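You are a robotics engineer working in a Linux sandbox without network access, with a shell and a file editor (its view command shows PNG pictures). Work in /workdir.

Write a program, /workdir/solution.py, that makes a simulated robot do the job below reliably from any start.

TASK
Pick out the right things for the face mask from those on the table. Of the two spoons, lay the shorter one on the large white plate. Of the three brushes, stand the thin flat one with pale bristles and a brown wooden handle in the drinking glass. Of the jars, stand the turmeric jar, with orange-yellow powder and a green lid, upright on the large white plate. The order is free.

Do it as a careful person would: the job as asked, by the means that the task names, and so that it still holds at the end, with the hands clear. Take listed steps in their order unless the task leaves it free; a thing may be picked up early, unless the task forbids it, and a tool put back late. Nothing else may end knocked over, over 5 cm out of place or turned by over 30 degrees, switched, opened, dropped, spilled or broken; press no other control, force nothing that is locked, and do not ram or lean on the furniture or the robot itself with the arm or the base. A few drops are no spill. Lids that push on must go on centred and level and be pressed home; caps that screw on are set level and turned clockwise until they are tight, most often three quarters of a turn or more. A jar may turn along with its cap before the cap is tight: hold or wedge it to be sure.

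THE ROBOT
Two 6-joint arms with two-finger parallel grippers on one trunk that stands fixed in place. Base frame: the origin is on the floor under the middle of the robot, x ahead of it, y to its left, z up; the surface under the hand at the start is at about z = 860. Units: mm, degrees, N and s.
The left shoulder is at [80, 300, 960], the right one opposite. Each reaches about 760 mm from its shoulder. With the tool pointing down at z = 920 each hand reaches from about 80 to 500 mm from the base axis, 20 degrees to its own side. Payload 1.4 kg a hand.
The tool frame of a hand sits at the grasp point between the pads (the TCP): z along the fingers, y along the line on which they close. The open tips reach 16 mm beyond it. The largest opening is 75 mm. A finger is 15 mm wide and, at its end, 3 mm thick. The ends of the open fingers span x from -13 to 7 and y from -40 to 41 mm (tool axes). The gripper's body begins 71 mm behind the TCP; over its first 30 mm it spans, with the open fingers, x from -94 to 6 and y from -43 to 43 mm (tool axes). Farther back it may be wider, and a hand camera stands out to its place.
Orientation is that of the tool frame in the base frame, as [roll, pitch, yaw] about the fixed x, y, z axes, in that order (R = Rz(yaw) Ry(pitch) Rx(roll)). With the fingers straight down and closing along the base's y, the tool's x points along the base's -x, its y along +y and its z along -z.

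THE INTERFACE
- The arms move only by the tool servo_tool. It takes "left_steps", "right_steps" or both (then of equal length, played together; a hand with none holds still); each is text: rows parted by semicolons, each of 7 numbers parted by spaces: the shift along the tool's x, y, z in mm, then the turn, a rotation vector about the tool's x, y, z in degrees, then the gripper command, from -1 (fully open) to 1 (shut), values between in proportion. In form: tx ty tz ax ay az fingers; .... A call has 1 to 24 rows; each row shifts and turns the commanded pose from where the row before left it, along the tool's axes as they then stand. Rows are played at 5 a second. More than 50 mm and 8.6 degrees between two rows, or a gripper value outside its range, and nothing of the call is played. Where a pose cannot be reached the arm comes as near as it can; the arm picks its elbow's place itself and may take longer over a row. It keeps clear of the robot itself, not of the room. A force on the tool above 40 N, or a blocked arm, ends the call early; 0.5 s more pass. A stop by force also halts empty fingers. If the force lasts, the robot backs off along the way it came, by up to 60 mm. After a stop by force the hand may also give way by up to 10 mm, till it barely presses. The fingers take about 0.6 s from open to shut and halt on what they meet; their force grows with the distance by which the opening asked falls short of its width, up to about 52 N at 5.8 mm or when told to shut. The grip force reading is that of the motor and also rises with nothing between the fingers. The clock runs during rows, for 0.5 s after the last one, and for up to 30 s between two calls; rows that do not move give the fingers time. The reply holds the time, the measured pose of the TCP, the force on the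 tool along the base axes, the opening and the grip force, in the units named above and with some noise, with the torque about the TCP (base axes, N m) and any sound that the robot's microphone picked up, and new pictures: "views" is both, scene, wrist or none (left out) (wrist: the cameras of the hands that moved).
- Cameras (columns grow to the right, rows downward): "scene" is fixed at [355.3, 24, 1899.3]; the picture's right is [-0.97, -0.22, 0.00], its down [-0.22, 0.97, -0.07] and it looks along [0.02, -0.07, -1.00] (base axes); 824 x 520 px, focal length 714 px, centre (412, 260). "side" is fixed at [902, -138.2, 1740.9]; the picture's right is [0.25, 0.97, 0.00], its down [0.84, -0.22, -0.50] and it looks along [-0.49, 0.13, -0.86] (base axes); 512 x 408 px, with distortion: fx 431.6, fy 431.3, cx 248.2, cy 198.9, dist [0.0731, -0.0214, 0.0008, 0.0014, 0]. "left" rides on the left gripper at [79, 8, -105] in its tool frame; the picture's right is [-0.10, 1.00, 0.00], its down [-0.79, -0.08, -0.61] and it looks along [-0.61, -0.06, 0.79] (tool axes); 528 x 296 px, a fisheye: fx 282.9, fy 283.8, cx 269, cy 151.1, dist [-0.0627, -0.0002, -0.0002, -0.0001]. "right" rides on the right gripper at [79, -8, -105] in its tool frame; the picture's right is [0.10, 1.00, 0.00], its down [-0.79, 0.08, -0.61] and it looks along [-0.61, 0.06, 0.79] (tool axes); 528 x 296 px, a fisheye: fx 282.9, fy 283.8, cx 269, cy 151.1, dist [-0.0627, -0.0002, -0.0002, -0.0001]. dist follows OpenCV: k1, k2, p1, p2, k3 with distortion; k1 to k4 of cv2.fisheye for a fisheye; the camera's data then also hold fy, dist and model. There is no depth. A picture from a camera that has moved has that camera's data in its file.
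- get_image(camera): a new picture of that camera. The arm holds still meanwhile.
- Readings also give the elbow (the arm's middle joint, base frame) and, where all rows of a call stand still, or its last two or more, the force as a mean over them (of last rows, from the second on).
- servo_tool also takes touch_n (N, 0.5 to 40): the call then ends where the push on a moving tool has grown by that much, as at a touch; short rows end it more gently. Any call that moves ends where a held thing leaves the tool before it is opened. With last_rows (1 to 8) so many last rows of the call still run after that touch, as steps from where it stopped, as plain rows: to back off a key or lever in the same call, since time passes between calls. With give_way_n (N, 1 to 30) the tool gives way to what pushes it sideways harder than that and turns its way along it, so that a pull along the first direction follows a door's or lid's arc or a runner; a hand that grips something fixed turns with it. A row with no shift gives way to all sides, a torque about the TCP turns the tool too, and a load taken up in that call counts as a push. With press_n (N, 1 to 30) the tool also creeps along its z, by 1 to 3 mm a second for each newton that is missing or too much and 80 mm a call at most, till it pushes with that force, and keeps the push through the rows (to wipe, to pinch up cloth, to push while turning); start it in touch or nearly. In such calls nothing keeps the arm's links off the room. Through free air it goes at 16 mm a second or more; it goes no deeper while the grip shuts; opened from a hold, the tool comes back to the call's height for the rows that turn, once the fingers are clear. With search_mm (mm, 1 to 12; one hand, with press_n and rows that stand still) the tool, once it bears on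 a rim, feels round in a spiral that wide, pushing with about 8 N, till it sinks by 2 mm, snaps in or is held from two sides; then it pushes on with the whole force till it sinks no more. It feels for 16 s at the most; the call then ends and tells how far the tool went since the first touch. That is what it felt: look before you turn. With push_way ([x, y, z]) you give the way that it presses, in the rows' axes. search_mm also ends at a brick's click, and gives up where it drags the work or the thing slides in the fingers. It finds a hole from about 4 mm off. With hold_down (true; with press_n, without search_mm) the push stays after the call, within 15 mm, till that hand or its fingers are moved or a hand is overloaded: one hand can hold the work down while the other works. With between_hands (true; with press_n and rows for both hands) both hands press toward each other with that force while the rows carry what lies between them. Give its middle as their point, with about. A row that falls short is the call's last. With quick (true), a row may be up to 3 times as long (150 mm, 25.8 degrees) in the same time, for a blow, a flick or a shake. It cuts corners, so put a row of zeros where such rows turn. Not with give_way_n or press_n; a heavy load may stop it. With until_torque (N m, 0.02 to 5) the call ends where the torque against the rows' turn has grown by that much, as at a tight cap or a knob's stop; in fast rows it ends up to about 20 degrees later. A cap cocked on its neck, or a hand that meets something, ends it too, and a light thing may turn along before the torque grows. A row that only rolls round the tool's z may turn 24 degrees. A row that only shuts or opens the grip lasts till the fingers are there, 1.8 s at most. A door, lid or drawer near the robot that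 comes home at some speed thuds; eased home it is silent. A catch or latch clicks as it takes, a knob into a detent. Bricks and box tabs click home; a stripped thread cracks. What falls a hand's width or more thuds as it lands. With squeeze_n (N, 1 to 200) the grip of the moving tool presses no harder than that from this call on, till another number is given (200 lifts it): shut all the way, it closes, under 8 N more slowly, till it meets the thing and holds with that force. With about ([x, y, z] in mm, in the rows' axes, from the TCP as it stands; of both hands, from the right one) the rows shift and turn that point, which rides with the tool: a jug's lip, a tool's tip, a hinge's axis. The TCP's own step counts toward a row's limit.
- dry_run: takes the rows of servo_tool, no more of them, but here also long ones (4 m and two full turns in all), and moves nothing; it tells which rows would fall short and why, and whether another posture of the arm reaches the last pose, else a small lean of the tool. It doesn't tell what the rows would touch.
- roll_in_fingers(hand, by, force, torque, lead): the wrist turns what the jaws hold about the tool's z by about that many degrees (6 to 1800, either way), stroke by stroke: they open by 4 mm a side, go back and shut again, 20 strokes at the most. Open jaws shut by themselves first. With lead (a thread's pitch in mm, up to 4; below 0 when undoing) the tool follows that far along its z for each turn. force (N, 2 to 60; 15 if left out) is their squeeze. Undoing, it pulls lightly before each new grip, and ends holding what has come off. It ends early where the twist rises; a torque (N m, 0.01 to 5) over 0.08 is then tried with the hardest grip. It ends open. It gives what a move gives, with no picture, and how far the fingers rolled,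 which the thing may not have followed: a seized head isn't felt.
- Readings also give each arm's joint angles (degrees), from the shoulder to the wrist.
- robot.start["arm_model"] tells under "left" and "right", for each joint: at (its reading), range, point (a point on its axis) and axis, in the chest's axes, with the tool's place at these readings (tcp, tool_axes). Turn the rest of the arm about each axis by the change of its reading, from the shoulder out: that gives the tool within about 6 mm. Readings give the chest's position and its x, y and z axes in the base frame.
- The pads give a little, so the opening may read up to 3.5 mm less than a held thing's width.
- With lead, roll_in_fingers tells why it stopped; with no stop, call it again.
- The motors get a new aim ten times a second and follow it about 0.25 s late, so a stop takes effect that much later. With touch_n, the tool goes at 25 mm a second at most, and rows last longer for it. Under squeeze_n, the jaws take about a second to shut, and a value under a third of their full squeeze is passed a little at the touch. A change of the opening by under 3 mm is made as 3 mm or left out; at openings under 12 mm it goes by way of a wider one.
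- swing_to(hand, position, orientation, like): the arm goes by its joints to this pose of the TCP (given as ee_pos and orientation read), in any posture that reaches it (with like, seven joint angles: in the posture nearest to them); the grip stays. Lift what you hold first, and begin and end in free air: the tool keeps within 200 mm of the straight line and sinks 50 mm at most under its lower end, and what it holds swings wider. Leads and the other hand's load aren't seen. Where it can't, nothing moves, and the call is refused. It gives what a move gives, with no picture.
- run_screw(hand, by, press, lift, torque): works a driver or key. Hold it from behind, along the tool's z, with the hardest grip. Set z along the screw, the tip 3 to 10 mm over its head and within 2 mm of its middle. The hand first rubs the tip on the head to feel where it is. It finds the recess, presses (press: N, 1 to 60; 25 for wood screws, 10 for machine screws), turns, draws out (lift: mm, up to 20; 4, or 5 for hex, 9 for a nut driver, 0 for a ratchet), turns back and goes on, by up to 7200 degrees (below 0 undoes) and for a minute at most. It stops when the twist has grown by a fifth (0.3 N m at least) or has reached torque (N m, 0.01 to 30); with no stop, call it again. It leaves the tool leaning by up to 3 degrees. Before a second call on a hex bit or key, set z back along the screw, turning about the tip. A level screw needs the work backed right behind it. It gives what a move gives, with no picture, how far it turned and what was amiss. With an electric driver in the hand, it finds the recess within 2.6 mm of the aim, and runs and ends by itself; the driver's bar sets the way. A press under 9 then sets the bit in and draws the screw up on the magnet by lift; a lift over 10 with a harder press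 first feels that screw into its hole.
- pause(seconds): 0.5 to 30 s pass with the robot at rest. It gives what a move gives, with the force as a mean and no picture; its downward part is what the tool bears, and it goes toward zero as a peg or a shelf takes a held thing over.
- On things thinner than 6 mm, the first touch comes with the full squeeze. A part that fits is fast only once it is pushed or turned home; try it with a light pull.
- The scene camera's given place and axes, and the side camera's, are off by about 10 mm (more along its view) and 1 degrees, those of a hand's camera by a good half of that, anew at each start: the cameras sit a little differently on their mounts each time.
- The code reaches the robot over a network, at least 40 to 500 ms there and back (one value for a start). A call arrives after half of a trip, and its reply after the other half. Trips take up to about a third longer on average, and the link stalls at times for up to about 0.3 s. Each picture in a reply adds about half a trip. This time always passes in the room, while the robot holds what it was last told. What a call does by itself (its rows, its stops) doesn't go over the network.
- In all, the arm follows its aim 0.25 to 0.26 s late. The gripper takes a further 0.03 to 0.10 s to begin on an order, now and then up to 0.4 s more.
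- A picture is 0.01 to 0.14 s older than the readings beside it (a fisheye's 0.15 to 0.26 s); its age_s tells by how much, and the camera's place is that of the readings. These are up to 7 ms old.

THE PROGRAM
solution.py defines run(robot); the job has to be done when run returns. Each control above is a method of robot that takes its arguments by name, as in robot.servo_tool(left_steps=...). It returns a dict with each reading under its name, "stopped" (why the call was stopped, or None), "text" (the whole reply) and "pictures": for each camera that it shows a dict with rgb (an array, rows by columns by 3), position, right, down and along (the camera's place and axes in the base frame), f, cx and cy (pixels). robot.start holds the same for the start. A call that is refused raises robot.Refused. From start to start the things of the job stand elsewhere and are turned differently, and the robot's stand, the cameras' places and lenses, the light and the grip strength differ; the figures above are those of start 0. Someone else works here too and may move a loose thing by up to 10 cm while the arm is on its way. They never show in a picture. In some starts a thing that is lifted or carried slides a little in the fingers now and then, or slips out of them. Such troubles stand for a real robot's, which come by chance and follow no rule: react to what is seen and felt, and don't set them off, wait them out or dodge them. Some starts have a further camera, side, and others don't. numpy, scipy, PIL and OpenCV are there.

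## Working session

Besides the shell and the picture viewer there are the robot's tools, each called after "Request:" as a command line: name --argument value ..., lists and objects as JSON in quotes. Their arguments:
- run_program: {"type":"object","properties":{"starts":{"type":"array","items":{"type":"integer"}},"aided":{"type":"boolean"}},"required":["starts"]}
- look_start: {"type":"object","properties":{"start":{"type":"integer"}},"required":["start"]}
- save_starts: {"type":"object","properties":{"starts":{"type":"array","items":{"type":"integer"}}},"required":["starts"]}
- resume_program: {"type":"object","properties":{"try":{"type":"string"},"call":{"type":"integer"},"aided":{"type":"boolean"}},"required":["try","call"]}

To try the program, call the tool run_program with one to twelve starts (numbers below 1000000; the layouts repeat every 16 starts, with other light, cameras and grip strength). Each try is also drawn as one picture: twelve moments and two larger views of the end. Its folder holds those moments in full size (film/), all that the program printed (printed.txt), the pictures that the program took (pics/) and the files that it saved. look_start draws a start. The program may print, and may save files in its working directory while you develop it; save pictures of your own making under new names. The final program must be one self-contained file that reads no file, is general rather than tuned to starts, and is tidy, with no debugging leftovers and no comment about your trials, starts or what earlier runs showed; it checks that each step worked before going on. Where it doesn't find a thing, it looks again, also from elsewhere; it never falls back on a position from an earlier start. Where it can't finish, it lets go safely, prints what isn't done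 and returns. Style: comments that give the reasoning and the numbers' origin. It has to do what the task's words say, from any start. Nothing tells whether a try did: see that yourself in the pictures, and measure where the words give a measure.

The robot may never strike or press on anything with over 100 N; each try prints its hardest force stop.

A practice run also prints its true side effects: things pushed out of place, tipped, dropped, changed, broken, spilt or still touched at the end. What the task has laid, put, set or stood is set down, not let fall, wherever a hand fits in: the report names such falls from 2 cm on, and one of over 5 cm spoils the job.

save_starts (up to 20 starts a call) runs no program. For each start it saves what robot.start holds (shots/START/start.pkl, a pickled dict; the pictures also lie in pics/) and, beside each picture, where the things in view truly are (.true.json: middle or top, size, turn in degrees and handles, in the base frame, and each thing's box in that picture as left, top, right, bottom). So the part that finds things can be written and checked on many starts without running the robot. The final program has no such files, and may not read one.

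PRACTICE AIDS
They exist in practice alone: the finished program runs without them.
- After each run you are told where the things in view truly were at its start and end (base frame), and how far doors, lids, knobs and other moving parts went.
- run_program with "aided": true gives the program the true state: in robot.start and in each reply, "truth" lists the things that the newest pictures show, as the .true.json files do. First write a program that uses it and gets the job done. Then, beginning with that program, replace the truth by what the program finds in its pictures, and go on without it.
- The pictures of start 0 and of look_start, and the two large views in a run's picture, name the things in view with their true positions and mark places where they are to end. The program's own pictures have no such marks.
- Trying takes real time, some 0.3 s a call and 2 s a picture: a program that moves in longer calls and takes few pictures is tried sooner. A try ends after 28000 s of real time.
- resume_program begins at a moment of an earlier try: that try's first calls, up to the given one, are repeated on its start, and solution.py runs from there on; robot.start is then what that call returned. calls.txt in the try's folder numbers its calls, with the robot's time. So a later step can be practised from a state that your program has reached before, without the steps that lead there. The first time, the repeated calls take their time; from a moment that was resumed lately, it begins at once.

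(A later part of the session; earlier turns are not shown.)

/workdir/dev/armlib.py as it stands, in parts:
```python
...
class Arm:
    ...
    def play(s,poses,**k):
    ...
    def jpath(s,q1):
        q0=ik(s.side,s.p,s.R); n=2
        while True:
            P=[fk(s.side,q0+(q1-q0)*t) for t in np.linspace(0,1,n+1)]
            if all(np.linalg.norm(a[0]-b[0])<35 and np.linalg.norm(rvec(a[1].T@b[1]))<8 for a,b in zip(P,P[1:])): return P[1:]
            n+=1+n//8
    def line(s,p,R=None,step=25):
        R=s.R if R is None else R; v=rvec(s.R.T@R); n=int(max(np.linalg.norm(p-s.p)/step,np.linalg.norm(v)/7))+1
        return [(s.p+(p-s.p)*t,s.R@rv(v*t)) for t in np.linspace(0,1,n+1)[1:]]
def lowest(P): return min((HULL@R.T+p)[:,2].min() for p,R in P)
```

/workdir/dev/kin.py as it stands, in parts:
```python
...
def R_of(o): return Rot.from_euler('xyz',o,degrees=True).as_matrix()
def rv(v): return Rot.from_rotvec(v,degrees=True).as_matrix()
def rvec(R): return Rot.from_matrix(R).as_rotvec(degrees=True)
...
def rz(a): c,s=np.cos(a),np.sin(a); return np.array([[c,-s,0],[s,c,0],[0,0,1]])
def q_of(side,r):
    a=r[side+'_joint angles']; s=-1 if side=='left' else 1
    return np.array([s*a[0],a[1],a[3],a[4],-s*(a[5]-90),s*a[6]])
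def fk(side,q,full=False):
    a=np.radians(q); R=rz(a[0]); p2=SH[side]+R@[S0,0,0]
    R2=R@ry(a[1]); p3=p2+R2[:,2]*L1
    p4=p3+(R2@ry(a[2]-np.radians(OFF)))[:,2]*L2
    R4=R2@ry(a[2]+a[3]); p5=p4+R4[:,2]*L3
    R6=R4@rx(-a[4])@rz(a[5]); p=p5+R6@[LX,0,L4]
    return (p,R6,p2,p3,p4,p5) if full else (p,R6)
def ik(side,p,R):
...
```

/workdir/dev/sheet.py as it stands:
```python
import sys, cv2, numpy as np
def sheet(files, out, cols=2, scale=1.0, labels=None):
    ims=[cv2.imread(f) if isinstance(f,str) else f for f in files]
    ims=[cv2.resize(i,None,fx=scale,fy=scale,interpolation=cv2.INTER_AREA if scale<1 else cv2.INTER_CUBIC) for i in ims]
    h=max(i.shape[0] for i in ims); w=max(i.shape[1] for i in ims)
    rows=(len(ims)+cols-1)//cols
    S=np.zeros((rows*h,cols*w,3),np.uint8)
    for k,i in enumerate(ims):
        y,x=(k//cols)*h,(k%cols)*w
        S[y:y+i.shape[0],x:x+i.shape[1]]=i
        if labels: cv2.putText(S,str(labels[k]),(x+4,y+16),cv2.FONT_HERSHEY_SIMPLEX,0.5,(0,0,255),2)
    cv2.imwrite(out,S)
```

Request:
run_program --starts '[0,3,9]' --aided true

```text
start 0: the program ran to its end; ended at 194 s after 53 calls; force stops 0; side effects: none; picture: runs/004_start0/film.png
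truly, at the start (base frame, mm): mask brush middle [340.0, -202.0, 864.0], turned -86.0 degrees; tumbler middle [549.0, -157.0, 906.0], turned 27.0 degrees; turmeric jar middle [421.0, -173.0, 906.0], turned 81.0 degrees; plate middle [611.0, 80.0, 871.0], turned -56.0 degrees; teaspoon middle [353.0, 154.0, 867.0], turned 149.0 degrees; lid middle [421.0, -173.0, 949.0], turned 81.0 degrees; makeup brush middle [520.0, -350.0, 876.0], turned 0.0 degrees; small glass bowl middle [640.0, 300.0, 884.0], turned -90.0 degrees; green clay jar middle [700.0, -200.0, 906.0], turned -90.0 degrees; lid middle [700.0, -200.0, 949.0], turned -90.0 degrees; tea strainer middle [630.0, 500.0, 884.0], turned 75.0 degrees; kitchen scale tare button middle [590.0, -609.0, 879.0], slid to -0.0 (shut 0.0, open 2.0); makeup brush middle [740.0, -380.0, 876.0], turned 0.0 degrees; kitchen scale middle [680.0, -560.0, 869.0], turned -94.0 degrees; large glass bowl middle [800.0, 335.0, 895.0], turned -90.0 degrees; sponge middle [630.0, 670.0, 876.0]
truly, at the end (base frame, mm): mask brush middle [340.0, -202.0, 864.0], turned -86.0 degrees; tumbler middle [549.0, -157.0, 906.0], turned 27.0 degrees; turmeric jar middle [421.0, -173.0, 906.0], turned 81.0 degrees; plate middle [611.0, 80.0, 871.0], turned -56.0 degrees; teaspoon middle [353.0, 154.0, 867.0], turned 149.0 degrees; kitchen scale tare button middle [590.0, -609.0, 879.0], slid to -0.0 (shut 0.0, open 2.0); makeup brush middle [520.0, -350.0, 876.0], turned 0.0 degrees; tea strainer middle [630.0, 500.0, 884.0], turned 75.0 degrees; kitchen scale middle [680.0, -560.0, 869.0], turned -94.0 degrees
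truly, parts that move: kitchen scale tare button slides from 0 (shut) to 2 (open) mm: -0 at the start, -0 to -0 on the way, -0 at the end

start 3: the program ran to its end; ended at 142 s after 45 calls; force stops 0; side effects: none; picture: runs/004_start3/film.png
truly, at the start (base frame, mm): mask brush middle [517.0, -275.0, 864.0], turned -172.0 degrees; tumbler middle [619.0, -178.0, 906.0], turned -117.0 degrees; turmeric jar middle [463.0, -180.0, 906.0], turned -169.0 degrees; plate middle [688.0, 103.0, 871.0], turned 5.0 degrees; teaspoon middle [473.0, 76.0, 867.0], turned 111.0 degrees; small glass bowl middle [740.0, 300.0, 884.0], turned -90.0 degrees; kitchen scale tare button middle [690.0, -609.0, 879.0], slid to -0.0 (shut 0.0, open 2.0); makeup brush middle [620.0, -350.0, 876.0], turned 0.0 degrees; lid middle [463.0, -180.0, 949.0], turned -169.0 degrees; tea strainer middle [730.0, 500.0, 884.0], turned 75.0 degrees
truly, at the end (base frame, mm): mask brush middle [517.0, -275.0, 864.0], turned -172.0 degrees; tumbler middle [619.0, -178.0, 906.0], turned -117.0 degrees; turmeric jar middle [463.0, -180.0, 906.0], turned -169.0 degrees; plate middle [688.0, 103.0, 871.0], turned 5.0 degrees; teaspoon middle [473.0, 76.0, 867.0], turned 111.0 degrees; kitchen scale tare button middle [690.0, -609.0, 879.0], slid to -0.0 (shut 0.0, open 2.0)
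truly, parts that move: kitchen scale tare button slides from 0 (shut) to 2 (open) mm: -0 at the start, -0 to -0 on the way, -0 at the end

start 9: the program ran to its end; ended at 156 s after 44 calls; force stops 0; side effects: none; picture: runs/004_start9/film.png
truly, at the start (base frame, mm): mask brush middle [449.0, -232.0, 864.0], turned -83.0 degrees; tumbler middle [669.0, -104.0, 906.0], turned -34.0 degrees; turmeric jar middle [514.0, -84.0, 906.0], turned 157.0 degrees; plate middle [720.0, 99.0, 871.0], turned -13.0 degrees; teaspoon middle [462.0, 135.0, 867.0], turned -61.0 degrees; makeup brush middle [620.0, -300.0, 876.0], turned 0.0 degrees; lid middle [514.0, -84.0, 949.0], turned 157.0 degrees; small glass bowl middle [740.0, 350.0, 884.0], turned -90.0 degrees; kitchen scale tare button middle [690.0, -559.0, 879.0], slid to -0.0 (shut 0.0, open 2.0); green clay jar middle [800.0, -150.0, 906.0], turned -90.0 degrees; lid middle [800.0, -150.0, 949.0], turned -90.0 degrees; kitchen scale middle [780.0, -510.0, 869.0], turned -94.0 degrees; tea strainer middle [730.0, 550.0, 884.0], turned 75.0 degrees
truly, at the end (base frame, mm): mask brush middle [449.0, -232.0, 864.0], turned -83.0 degrees; tumbler middle [669.0, -104.0, 906.0], turned -34.0 degrees; turmeric jar middle [514.0, -84.0, 906.0], turned 157.0 degrees; plate middle [720.0, 99.0, 871.0], turned -13.0 degrees; teaspoon middle [462.0, 135.0, 867.0], turned -61.0 degrees
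truly, parts that move: kitchen scale tare button slides from 0 (shut) to 2 (open) mm: -0 at the start, -0 to -0 on the way, -0 at the end
```

```bash
cd /workdir/dev; cat > cam.py <<'E'
import numpy as np, cv2
from kin import rv
class Cam:
    def __init__(s,pic):
        s.rgb=pic['rgb']; s.p=np.array(pic['position'],float)
        u,_,vt=np.linalg.svd(np.array([pic['right'],pic['down'],pic['along']]).T); s.R=u@vt
        s.f=np.array([pic['f'],pic.get('fy',pic['f'])]); s.c=np.array([pic['cx'],pic['cy']])-0.5
        s.model=pic.get('model'); s.k=np.array(pic.get('dist',np.zeros(5)),float)
    def moved(s,d):
        import copy; o=copy.copy(s); o.p=s.p+d[:3]; o.R=rv(d[3:6])@s.R; return o
    def project(s,P):
        X=(np.asarray(P,float)-s.p)@s.R; k=s.k
        if s.model=='fisheye':
            r=np.hypot(X[...,0],X[...,1])+1e-9; t=np.arctan2(r,X[...,2]); t2=t*t
            xy=X[...,:2]*(t*(1+t2*(k[0]+t2*(k[1]+t2*(k[2]+t2*k[3]))))/r)[...,None]
        else:
            xy=X[...,:2]/np.maximum(X[...,2:],1); x,y=xy[...,0],xy[...,1]; r2=x*x+y*y
            g=1+r2*(k[0]+r2*(k[1]+r2*k[4]))
            xy=np.stack([x*g+2*k[2]*x*y+k[3]*(r2+2*x*x),y*g+k[2]*(r2+2*y*y)+2*k[3]*x*y],-1)
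        return xy*s.f+s.c
    def rays(s,uv):
        xy=(np.asarray(uv,float)-s.c)/s.f; k=s.k
        if s.model=='fisheye':
            d=np.hypot(xy[...,0],xy[...,1])+1e-9; t=d.copy()
            for _ in range(10): t2=t*t; t=d/(1+t2*(k[0]+t2*(k[1]+t2*(k[2]+t2*k[3]))))
            v=np.concatenate([xy*(np.sin(t)/d)[...,None],np.cos(t)[...,None]],-1)
        else:
            u=cv2.undistortPoints(xy.reshape(-1,1,2),np.eye(3),k).reshape(xy.shape)
            v=np.concatenate([u,np.ones_like(u[...,:1])],-1); v/=np.linalg.norm(v,axis=-1,keepdims=True)
        return v@s.R.T
    def on_plane(s,uv,z):
        v=s.rays(uv); return s.p+v*((z-s.p[2])/v[...,2:])
def circle(c,r,z,n=60):
    a=np.linspace(0,2*np.pi,n+1); return np.stack([c[0]+r*np.cos(a),c[1]+r*np.sin(a),z+0*a],1)
def truth_curves(truth):
    C=[]
    for t in truth:
        n=t['name']; c=t.get('centre')
        if n=='plate': C+=[circle(c,111.5,882)]
        if n=='tumbler': C+=[circle(c,40,952)]
        if n=='lid': C+=[circle(c,26.5,956)]
        if n=='turmeric jar': C+=[circle(c,31,862)]
        if n in('mask brush','teaspoon','makeup brush'):
            a=np.radians(t['yaw']); d=np.array([np.cos(a),np.sin(a),0])
            C+=[np.array(c)+np.linspace(-.5,.5,12)[:,None]*d*t['size'][0]]
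    return C
def overlay(cam,C,k=2,col=(0,0,255),im=None):
    if im is None: im=cv2.resize(cam.rgb[...,::-1],None,fx=k,fy=k,interpolation=cv2.INTER_CUBIC)
    for c in C:
        if (((c-cam.p)@cam.R)[:,2]<5).any(): continue
        cv2.polylines(im,[np.round(((cam.project(c)+.5)*k-.5)*16).astype(np.int32)],False,col,1,cv2.LINE_AA,4)
    return im
E
python3 -c "
from cam import *; from kin import *; from sheet import sheet; import pickle
np.set_printoptions(suppress=True,precision=1)
st,pics,log=pickle.load(open('../runs/004_start0/log.pkl','rb'))
C=truth_curves(st['truth']); ims=[]
for side,p,R,r in log:
    if side in r.get('pictures',{}):
        q=q_of(side,r); pm=np.array(r[side+'_ee_pos']); Rm=R_of(r[side+'_orientation']); pf,Rf=fk(side,q); c=Cam(r['pictures'][side])
        if len(ims)%3==0: print(side,q,'fk',pf-pm,rvec(Rf@Rm.T),'lag',pm-p,rvec(Rm@R.T),'cam',Rm.T@(c.p-pm),Rf.T@(c.p-pf))
        ims.append(overlay(c,C,1))
sheet(ims[:6]+ims[16:22],'out/a.png',3,1.0,list(range(12)))
"
```

```text
left [-48.5  27.   62.4  60.2  29.5  99. ] fk [ 0.1  0.2 -0.5] [ 0.  -0.   0.1] lag [-0.4  1.   2.4] [-0.6  0.2  0. ] cam [  79.5    6.9 -105.2] [  79.6    7.2 -105.6]
left [-23.5  42.2  41.   65.1 -42.4 -94.4] fk [ 0.  -0.1  0.1] [-0.  -0.1 -0. ] lag [-0.5  0.1  0.4] [ 0.3 -0.4 -0.1] cam [  79.6    8.4 -105.6] [  79.5    8.3 -105.7]
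left [-68.2  25.9  64.4  60.3  37.4  72.6] fk [ 0.3  0.3 -0.2] [0. 0. 0.] lag [-1.   2.8  3.3] [-0.4  0.2  0.2] cam [  79.7    7.2 -105.4] [  79.4    7.4 -105.8]
left [ -13.3   -5.1   96.5   68.5  -18.6 -104.3] fk [ 0.1 -0.2 -0.3] [ 0.1  0.1 -0. ] lag [ 3.9 -1.6 -1.7] [ 0.4 -0.2 -0.2] cam [  78.9    8.2 -105.3] [  78.7    8.4 -105.8]
left [-27.3  18.4  71.1  62.9  -5.4 -39.5] fk [-0.  -0.2 -0.3] [ 0.   0.1 -0. ] lag [ 2.9 -1.7 -6.3] [0.  0.7 0.5] cam [  79.3    8.4 -105.4] [  79.2    8.6 -105.6]
left [-61.4  35.6  57.9  57.2  35.7  47.4] fk [-0.  -0.6 -0.1] [-0.  0. -0.] lag [0.  1.9 1.5] [-0.5  0.2  0.3] cam [  80.     7.7 -105.4] [  80.6    7.6 -105.6]
right [ 13.9  -4.6 101.6  51.7  12.8  84.8] fk [ 0.2 -0.4 -0.1] [ 0.   0.  -0.1] lag [ 0.1 -0.1 -1.5] [-0.4  0.3  0.2] cam [  80.    -6.9 -104.3] [  80.4   -7.  -104.3]
right [ 8.5  3.5 93.9 75.7 22.7 45.3] fk [-0.3  0.4  0.1] [ 0.1 -0.   0. ] lag [-1.2 -0.4 -0.8] [ 0.6 -0.  -0.2] cam [  79.8   -6.3 -104.4] [  79.3   -6.3 -104.4]
right [ 8.6 -4.4 96.2 78.6 13.6 95.5] fk [-0.1  0.4 -0.3] [-0.   0.1  0. ] lag [ 1.7 -0.  -1.4] [-0.3 -0.2  0.4] cam [  80.5   -7.5 -104.5] [  80.2   -7.4 -104.9]
right [28.  33.7 49.4 70.7  1.1 -5.8] fk [ 0.1 -0.1  0.2] [ 0.   0.1 -0. ] lag [-1.5  0.8  2. ] [-0.1 -0.4 -0.2] cam [  77.8   -6.9 -104.8] [  78.    -6.8 -104.5]
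right [ 26.6  10.4  82.4  62.  -19.4 -12. ] fk [-0.  -0.4  0.1] [-0. -0. -0.] lag [-2.2  1.5  1. ] [0.2 0.3 0.3] cam [  78.2   -7.3 -104.9] [  77.9   -7.  -104.8]
```

View /workdir/dev/out/a.png

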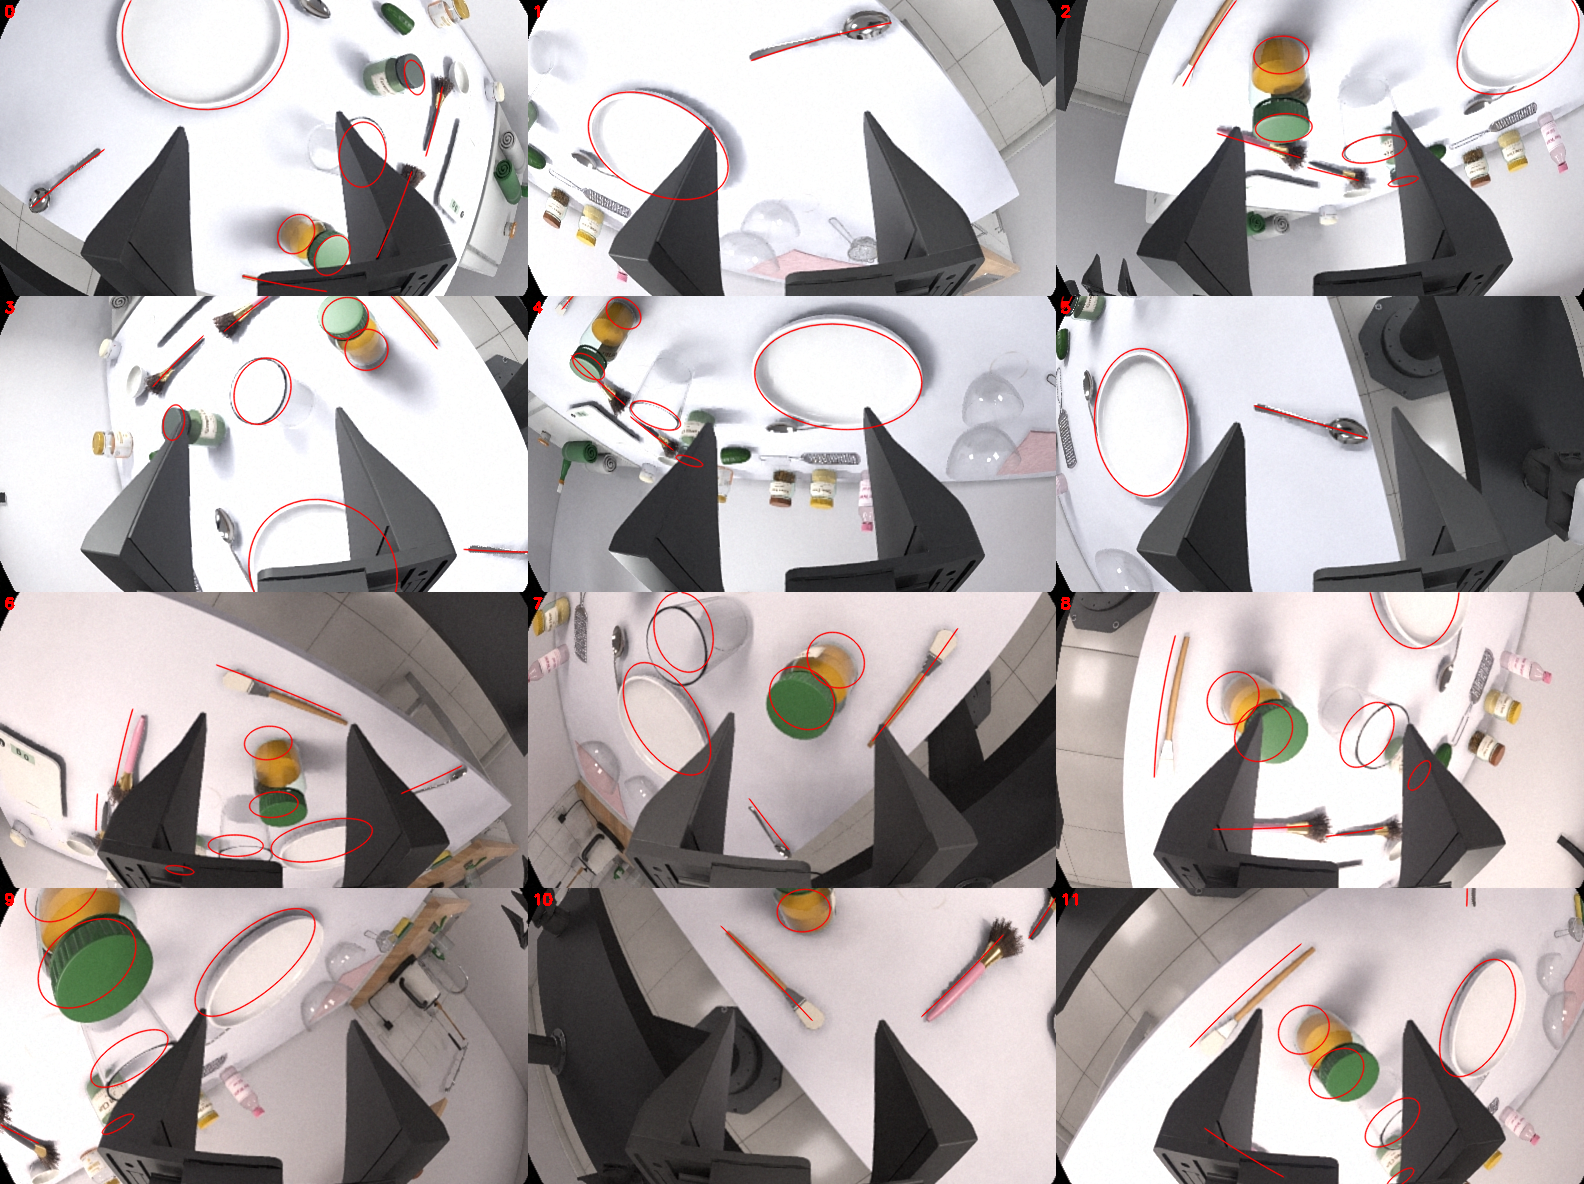

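```bash
cd /workdir/dev
python3 -c "
from cam import *; from kin import *; from sheet import sheet; import pickle
ims=[]
for n in (3,9):
  st,pics,log=pickle.load(open(f'../runs/004_start{n}/log.pkl','rb'))
  C=truth_curves(st['truth']); im=[]
  for side,p,R,r in log:
    if side in r.get('pictures',{}): im.append(overlay(Cam(r['pictures'][side]),C,1))
  print(len(im)); ims+=im[1:4]+im[-7:-4]
sheet(ims,'out/a.png',3,1.0,list(range(12)))
"
```

```text
32
32
```

View /workdir/dev/out/a.png

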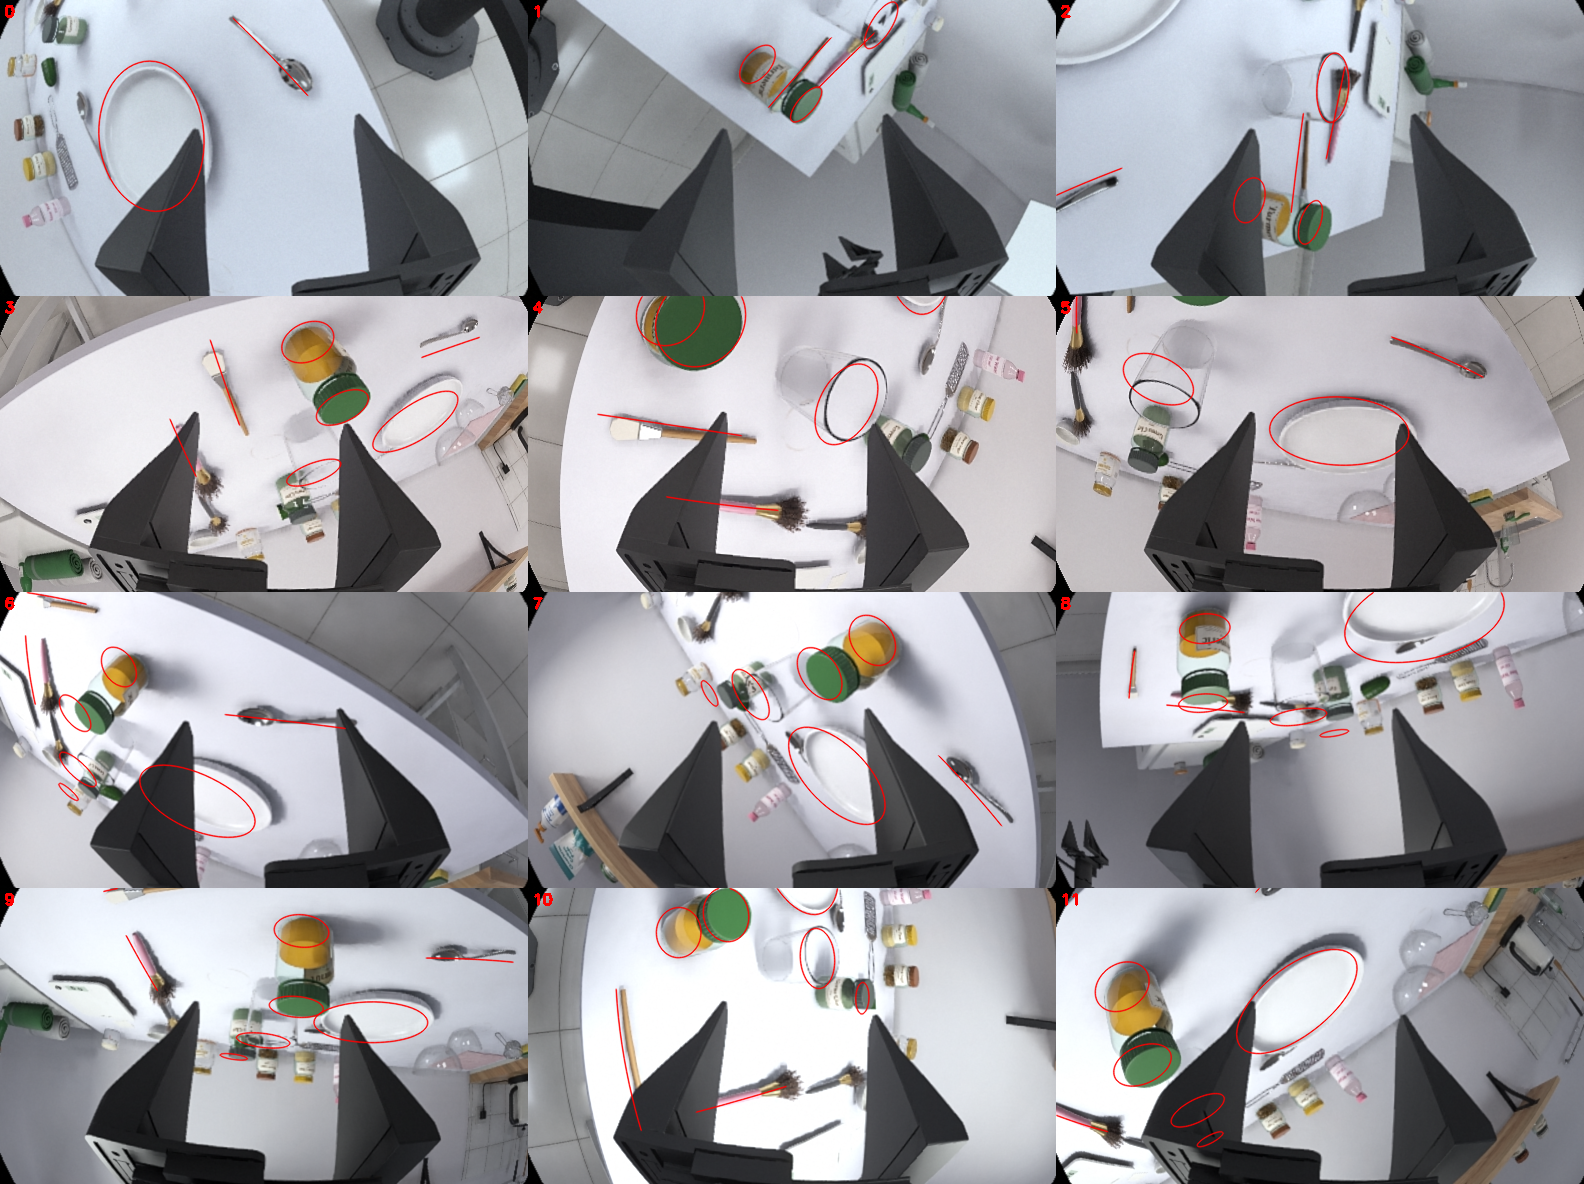

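```bash
cd /workdir/dev; cat > data.py <<'E'
import pickle, numpy as np
from cam import *; from kin import *
def views(run):
    st,pics,log=pickle.load(open(f'../runs/{run}/log.pkl','rb'))
    V=[]
    for side,p,R,r in log:
        if side in r.get('pictures',{}): V.append((side,r,Cam(r['pictures'][side])))
    T={t['name']:t for t in st['truth']}
    return st,pics,V,T
def rect(cam,c,yaw,z,w,h,k):
    a=np.radians(yaw); u=np.array([np.cos(a),np.sin(a),0]); v=np.array([np.sin(a),-np.cos(a),0])
    X,Y=np.meshgrid(np.arange(-w*k,w*k)/k,np.arange(-h*k,h*k)/k)
    P=np.array([c[0],c[1],z])+X[...,None]*u+Y[...,None]*v
    m=cam.project(P).astype(np.float32)
    return cv2.remap(cam.rgb[...,::-1],m[...,0],m[...,1],cv2.INTER_CUBIC)
E
python3 -c "
from data import *; from sheet import sheet
for name in ('mask brush','teaspoon'):
  L=[]
  for n in (0,3,9):
    st,pics,V,T=views(f'004_start{n}'); t=T[name]
    for side,r,c in V:
        d=np.array(t['centre'])-c.p; uv=c.project(np.array(t['centre']))
        if 60<uv[0]<470 and 20<uv[1]<140: L.append((np.linalg.norm(d)/(-d[2]/np.linalg.norm(d))**1.0,rect(c,t['centre'],t['yaw'],t['centre'][2],105,32,3.5),n,d.round()))
  L.sort(key=lambda x:x[0]); 
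  if name=='mask brush': A=L[:5]
  else: B=L[:5]
ims=[x for a,b in zip(A,B) for x in (a,b)]
sheet([x[1] for x in ims],'out/a.png',2,1.0,[str(x[2:]) for x in ims])
"
```

```text
(no output)
```

View /workdir/dev/out/a.png

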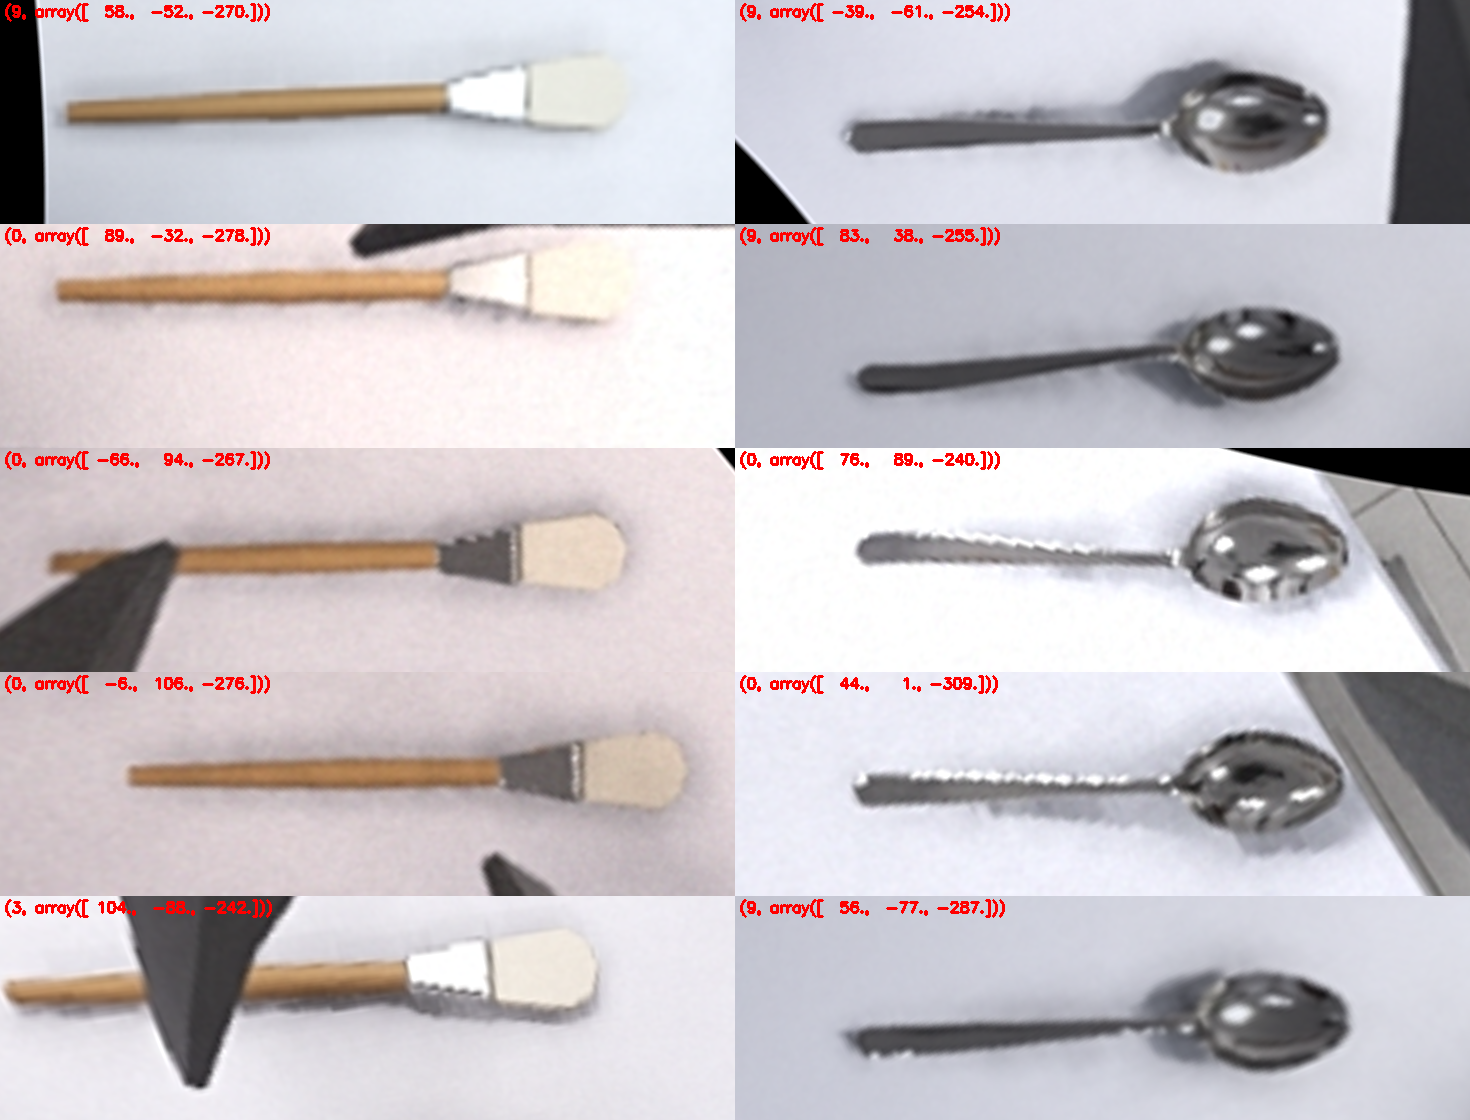

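```bash
cd /workdir
cd dev; python3 - <<'E'
from armlib import *
np.set_printoptions(suppress=True,precision=1)
rng=np.random.default_rng(0); best=None
tgt=np.array([330,110,1100.])
for i in range(200000):
    q=np.array([rng.uniform(-30,70),rng.uniform(-40,60),rng.uniform(40,150),rng.uniform(-60,85),rng.uniform(-85,85),rng.uniform(-110,110)])
    p,R=fk('right',q); cam=p+R@[79,-8,-105]; d=tgt-cam; n=np.linalg.norm(d)
    ang=np.degrees(np.arccos((R.T@d)@[-0.36,0.06,0.93]/n))
    cost=np.linalg.norm(d-[0,300,0])+ang*4
    if (best is None or cost<best[0]) and lowest([(p,R)])>985: best=(cost,q,p,d,ang)
print(best)
for roll in (0,90,-90):
    R=rz(np.radians(roll))@np.diag([-1,1,-1.]); print(ik('left',np.array([330,110,1000.])+R@[44,0,0],R))
E
```

```text
(np.float64(59.56082670630211), array([  9.1,  18. ,  75.7,  83.3,  73.8, -40.1]), array([ 356. ,  -98.5, 1105.7]), array([  8.6, 332.3,  22.7]), np.float64(4.782181717058293))
[-35.1  12.9  85.6  81.5   0.  -35.1]
[ -35.1   12.9   85.6   81.5    0.  -125.1]
[-35.1  12.9  85.6  81.5   0.   54.9]
```

```bash
cd /workdir; cat > solution.py <<'E'
import sys; sys.path.insert(0,'/workdir/dev')
from armlib import *
def run(robot):
    log=[]
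    A={s:Arm(robot,s,log) for s in ('left','right')}
    for s,a in A.items(): a.play(a.line(a.p+[0,0,110]))
    L,Rr=A['left'],A['right']
    Rr.play(Rr.jpath(np.array([9.1,18.,75.7,83.3,73.8,-40.1])))
    out=[]
    for roll in (0,-90,80):
        R=rz(np.radians(roll))@np.diag([-1,1,-1.]); q=ik('left',np.array([350,130,1000.])+R@[44,0,0],R)
        P=L.jpath(q); r=L.play(P+[P[-1]]*2)
        out.append((r,robot.get_image(camera='right')))
    L.g=1; r=L.play([P[-1]]*4); out.append((r,robot.get_image(camera='right')))
    pickle.dump(out,open('log.pkl','wb'))
E
```

```text
(no output)
```

Request:
run_program --starts '[0]'

```text
start 0: the program ran to its end; ended at 22 s after 11 calls; force stops 0; side effects: none; picture: runs/005_start0/film.png
truly, at the start (base frame, mm): mask brush middle [340.0, -202.0, 864.0], turned -86.0 degrees; tumbler middle [549.0, -157.0, 906.0], turned 27.0 degrees; turmeric jar middle [421.0, -173.0, 906.0], turned 81.0 degrees; plate middle [611.0, 80.0, 871.0], turned -56.0 degrees; teaspoon middle [353.0, 154.0, 867.0], turned 149.0 degrees; lid middle [421.0, -173.0, 949.0], turned 81.0 degrees; makeup brush middle [520.0, -350.0, 876.0], turned 0.0 degrees; small glass bowl middle [640.0, 300.0, 884.0], turned -90.0 degrees; green clay jar middle [700.0, -200.0, 906.0], turned -90.0 degrees; lid middle [700.0, -200.0, 949.0], turned -90.0 degrees; tea strainer middle [630.0, 500.0, 884.0], turned 75.0 degrees; kitchen scale tare button middle [590.0, -609.0, 879.0], slid to -0.0 (shut 0.0, open 2.0); makeup brush middle [740.0, -380.0, 876.0], turned 0.0 degrees; kitchen scale middle [680.0, -560.0, 869.0], turned -94.0 degrees; large glass bowl middle [800.0, 335.0, 895.0], turned -90.0 degrees; sponge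 middle [630.0, 670.0, 876.0]
truly, at the end (base frame, mm): mask brush middle [340.0, -202.0, 864.0], turned -86.0 degrees; tumbler middle [549.0, -157.0, 906.0], turned 27.0 degrees; turmeric jar middle [421.0, -173.0, 906.0], turned 81.0 degrees; plate middle [611.0, 80.0, 871.0], turned -56.0 degrees; teaspoon middle [353.0, 154.0, 867.0], turned 149.0 degrees; lid middle [421.0, -173.0, 949.0], turned 81.0 degrees; lid middle [700.0, -200.0, 949.0], turned -90.0 degrees; makeup brush middle [520.0, -350.0, 876.0], turned 0.0 degrees; small glass bowl middle [640.0, 300.0, 884.0], turned -90.0 degrees; green clay jar middle [700.0, -200.0, 906.0], turned -90.0 degrees; spoon middle [740.0, 20.0, 869.0], turned -90.0 degrees
truly, parts that move: kitchen scale tare button slides from 0 (shut) to 2 (open) mm: -0 at the start, -0 to -0 on the way, -0 at the end
```

```bash
cd /workdir/dev; python3 -c "
from data import *; from sheet import sheet
out=pickle.load(open('../runs/005_start0/log.pkl','rb')); ims=[]
for k,(r,im) in enumerate(out):
    c=Cam(im['pictures']['right']); p=np.array(r['left_ee_pos']); R=R_of(r['left_orientation']); K=2.2
    A,Z=np.meshgrid(np.arange(-170*K,170*K)/K,np.arange(-260*K,60*K)/K)
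    T=np.stack([A,0*A,Z],-1) if k==0 else np.stack([0*A-44,A,Z],-1)
    m=c.project(T@R.T+p).astype(np.float32); o=cv2.remap(c.rgb[...,::-1],m[...,0],m[...,1],cv2.INTER_CUBIC)
    o=(255*(o/255.)**0.55).astype(np.uint8)
    for a in range(-150,170,50): cv2.line(o,(int((a+170)*K),0),(int((a+170)*K),999),(0,0,255),1); cv2.putText(o,str(a),(int((a+170)*K)+2,40),0,0.45,(255,0,0),1)
    for z in range(-250,60,50): cv2.line(o,(0,int((z+260)*K)),(999,int((z+260)*K)),(0,0,255),1); cv2.putText(o,str(z),(2,int((z+260)*K)-2),0,0.45,(255,0,0),1)
    ims.append(o); print(R.T@(c.p-p))
sheet(ims,'out/a.png',2,1.0)
"
```

```text
[ -17.43236477 -354.03244518  -79.92315319]
[-396.97560411  -30.62615483  -79.87432869]
[308.28619757 -34.43171048 -79.29727423]
[308.38271547 -33.64941844 -78.99719893]
```

View /workdir/dev/out/a.png

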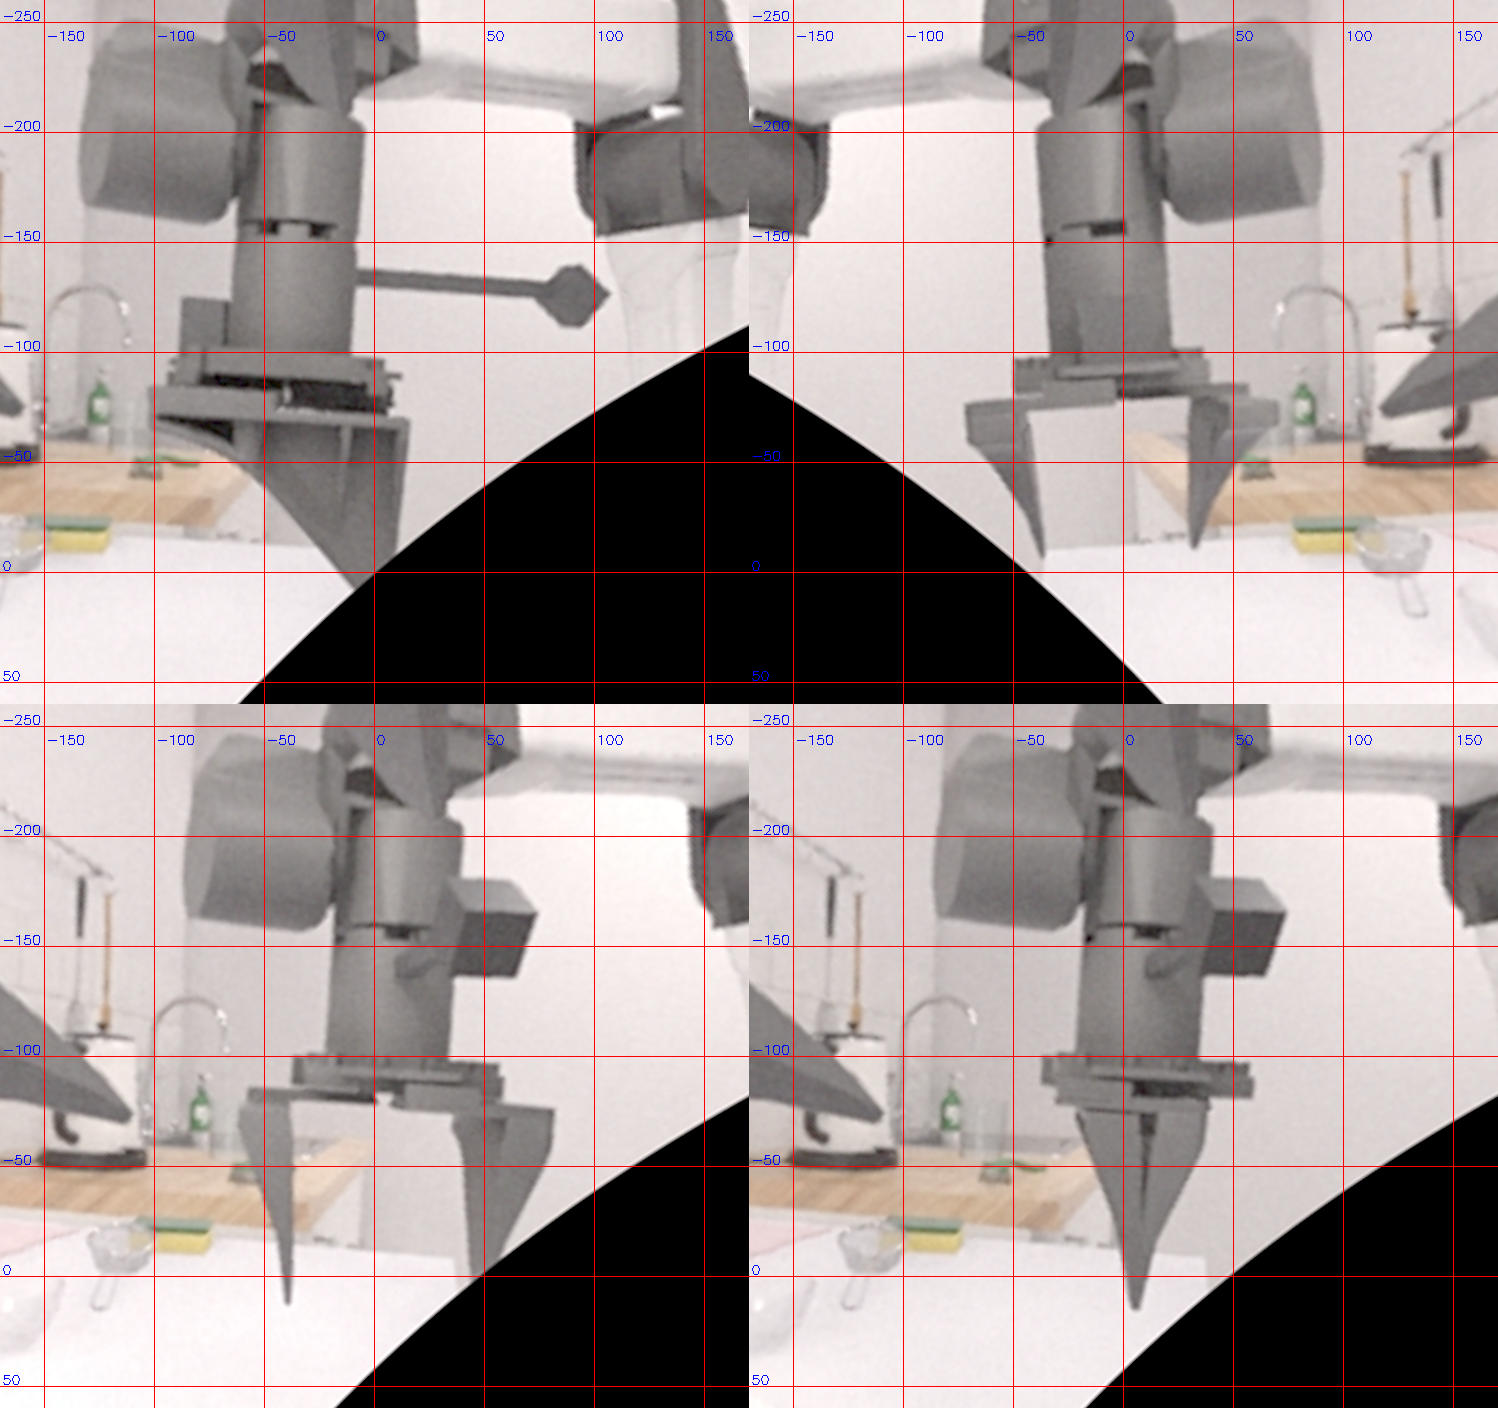

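```bash
cd /workdir/dev
python3 -c "
from data import *; from sheet import sheet
ims=[]
for name,w,K,h in (('turmeric jar',55,3.5,115),('tumbler',55,3.5,115)):
  L=[]
  for n in (0,3,9):
    st,pics,V,T=views(f'004_start{n}'); t=T[name]
    for side,r,c in V:
        o=np.array(t['centre']); d=o-c.p; uv=c.project(o)
        if 60<uv[0]<470 and 35<uv[1]<95:
            u=np.cross(d,UP); u/=np.linalg.norm(u)
            A,Z=np.meshgrid(np.arange(-w*K,w*K)/K,h+10-np.arange(0,(h+35)*K)/K)
            m=c.project(np.array([o[0],o[1],860])+A[...,None]*u+Z[...,None]*UP).astype(np.float32)
            im=cv2.remap(c.rgb[...,::-1],m[...,0],m[...,1],cv2.INTER_CUBIC)
            for z in range(0,101,20): cv2.line(im,(0,int((h+10-z)*K)),(25,int((h+10-z)*K)),(0,0,255),1)
            L.append((np.linalg.norm(d)/(np.hypot(*d[:2])/np.linalg.norm(d))**2,im,str(d.round())))
  L.sort(key=lambda x:x[0]); ims+=L[:4]
sheet([x[1] for x in ims],'out/a.png',4,1.0,[x[2] for x in ims])
"
```

```text
(no output)
```

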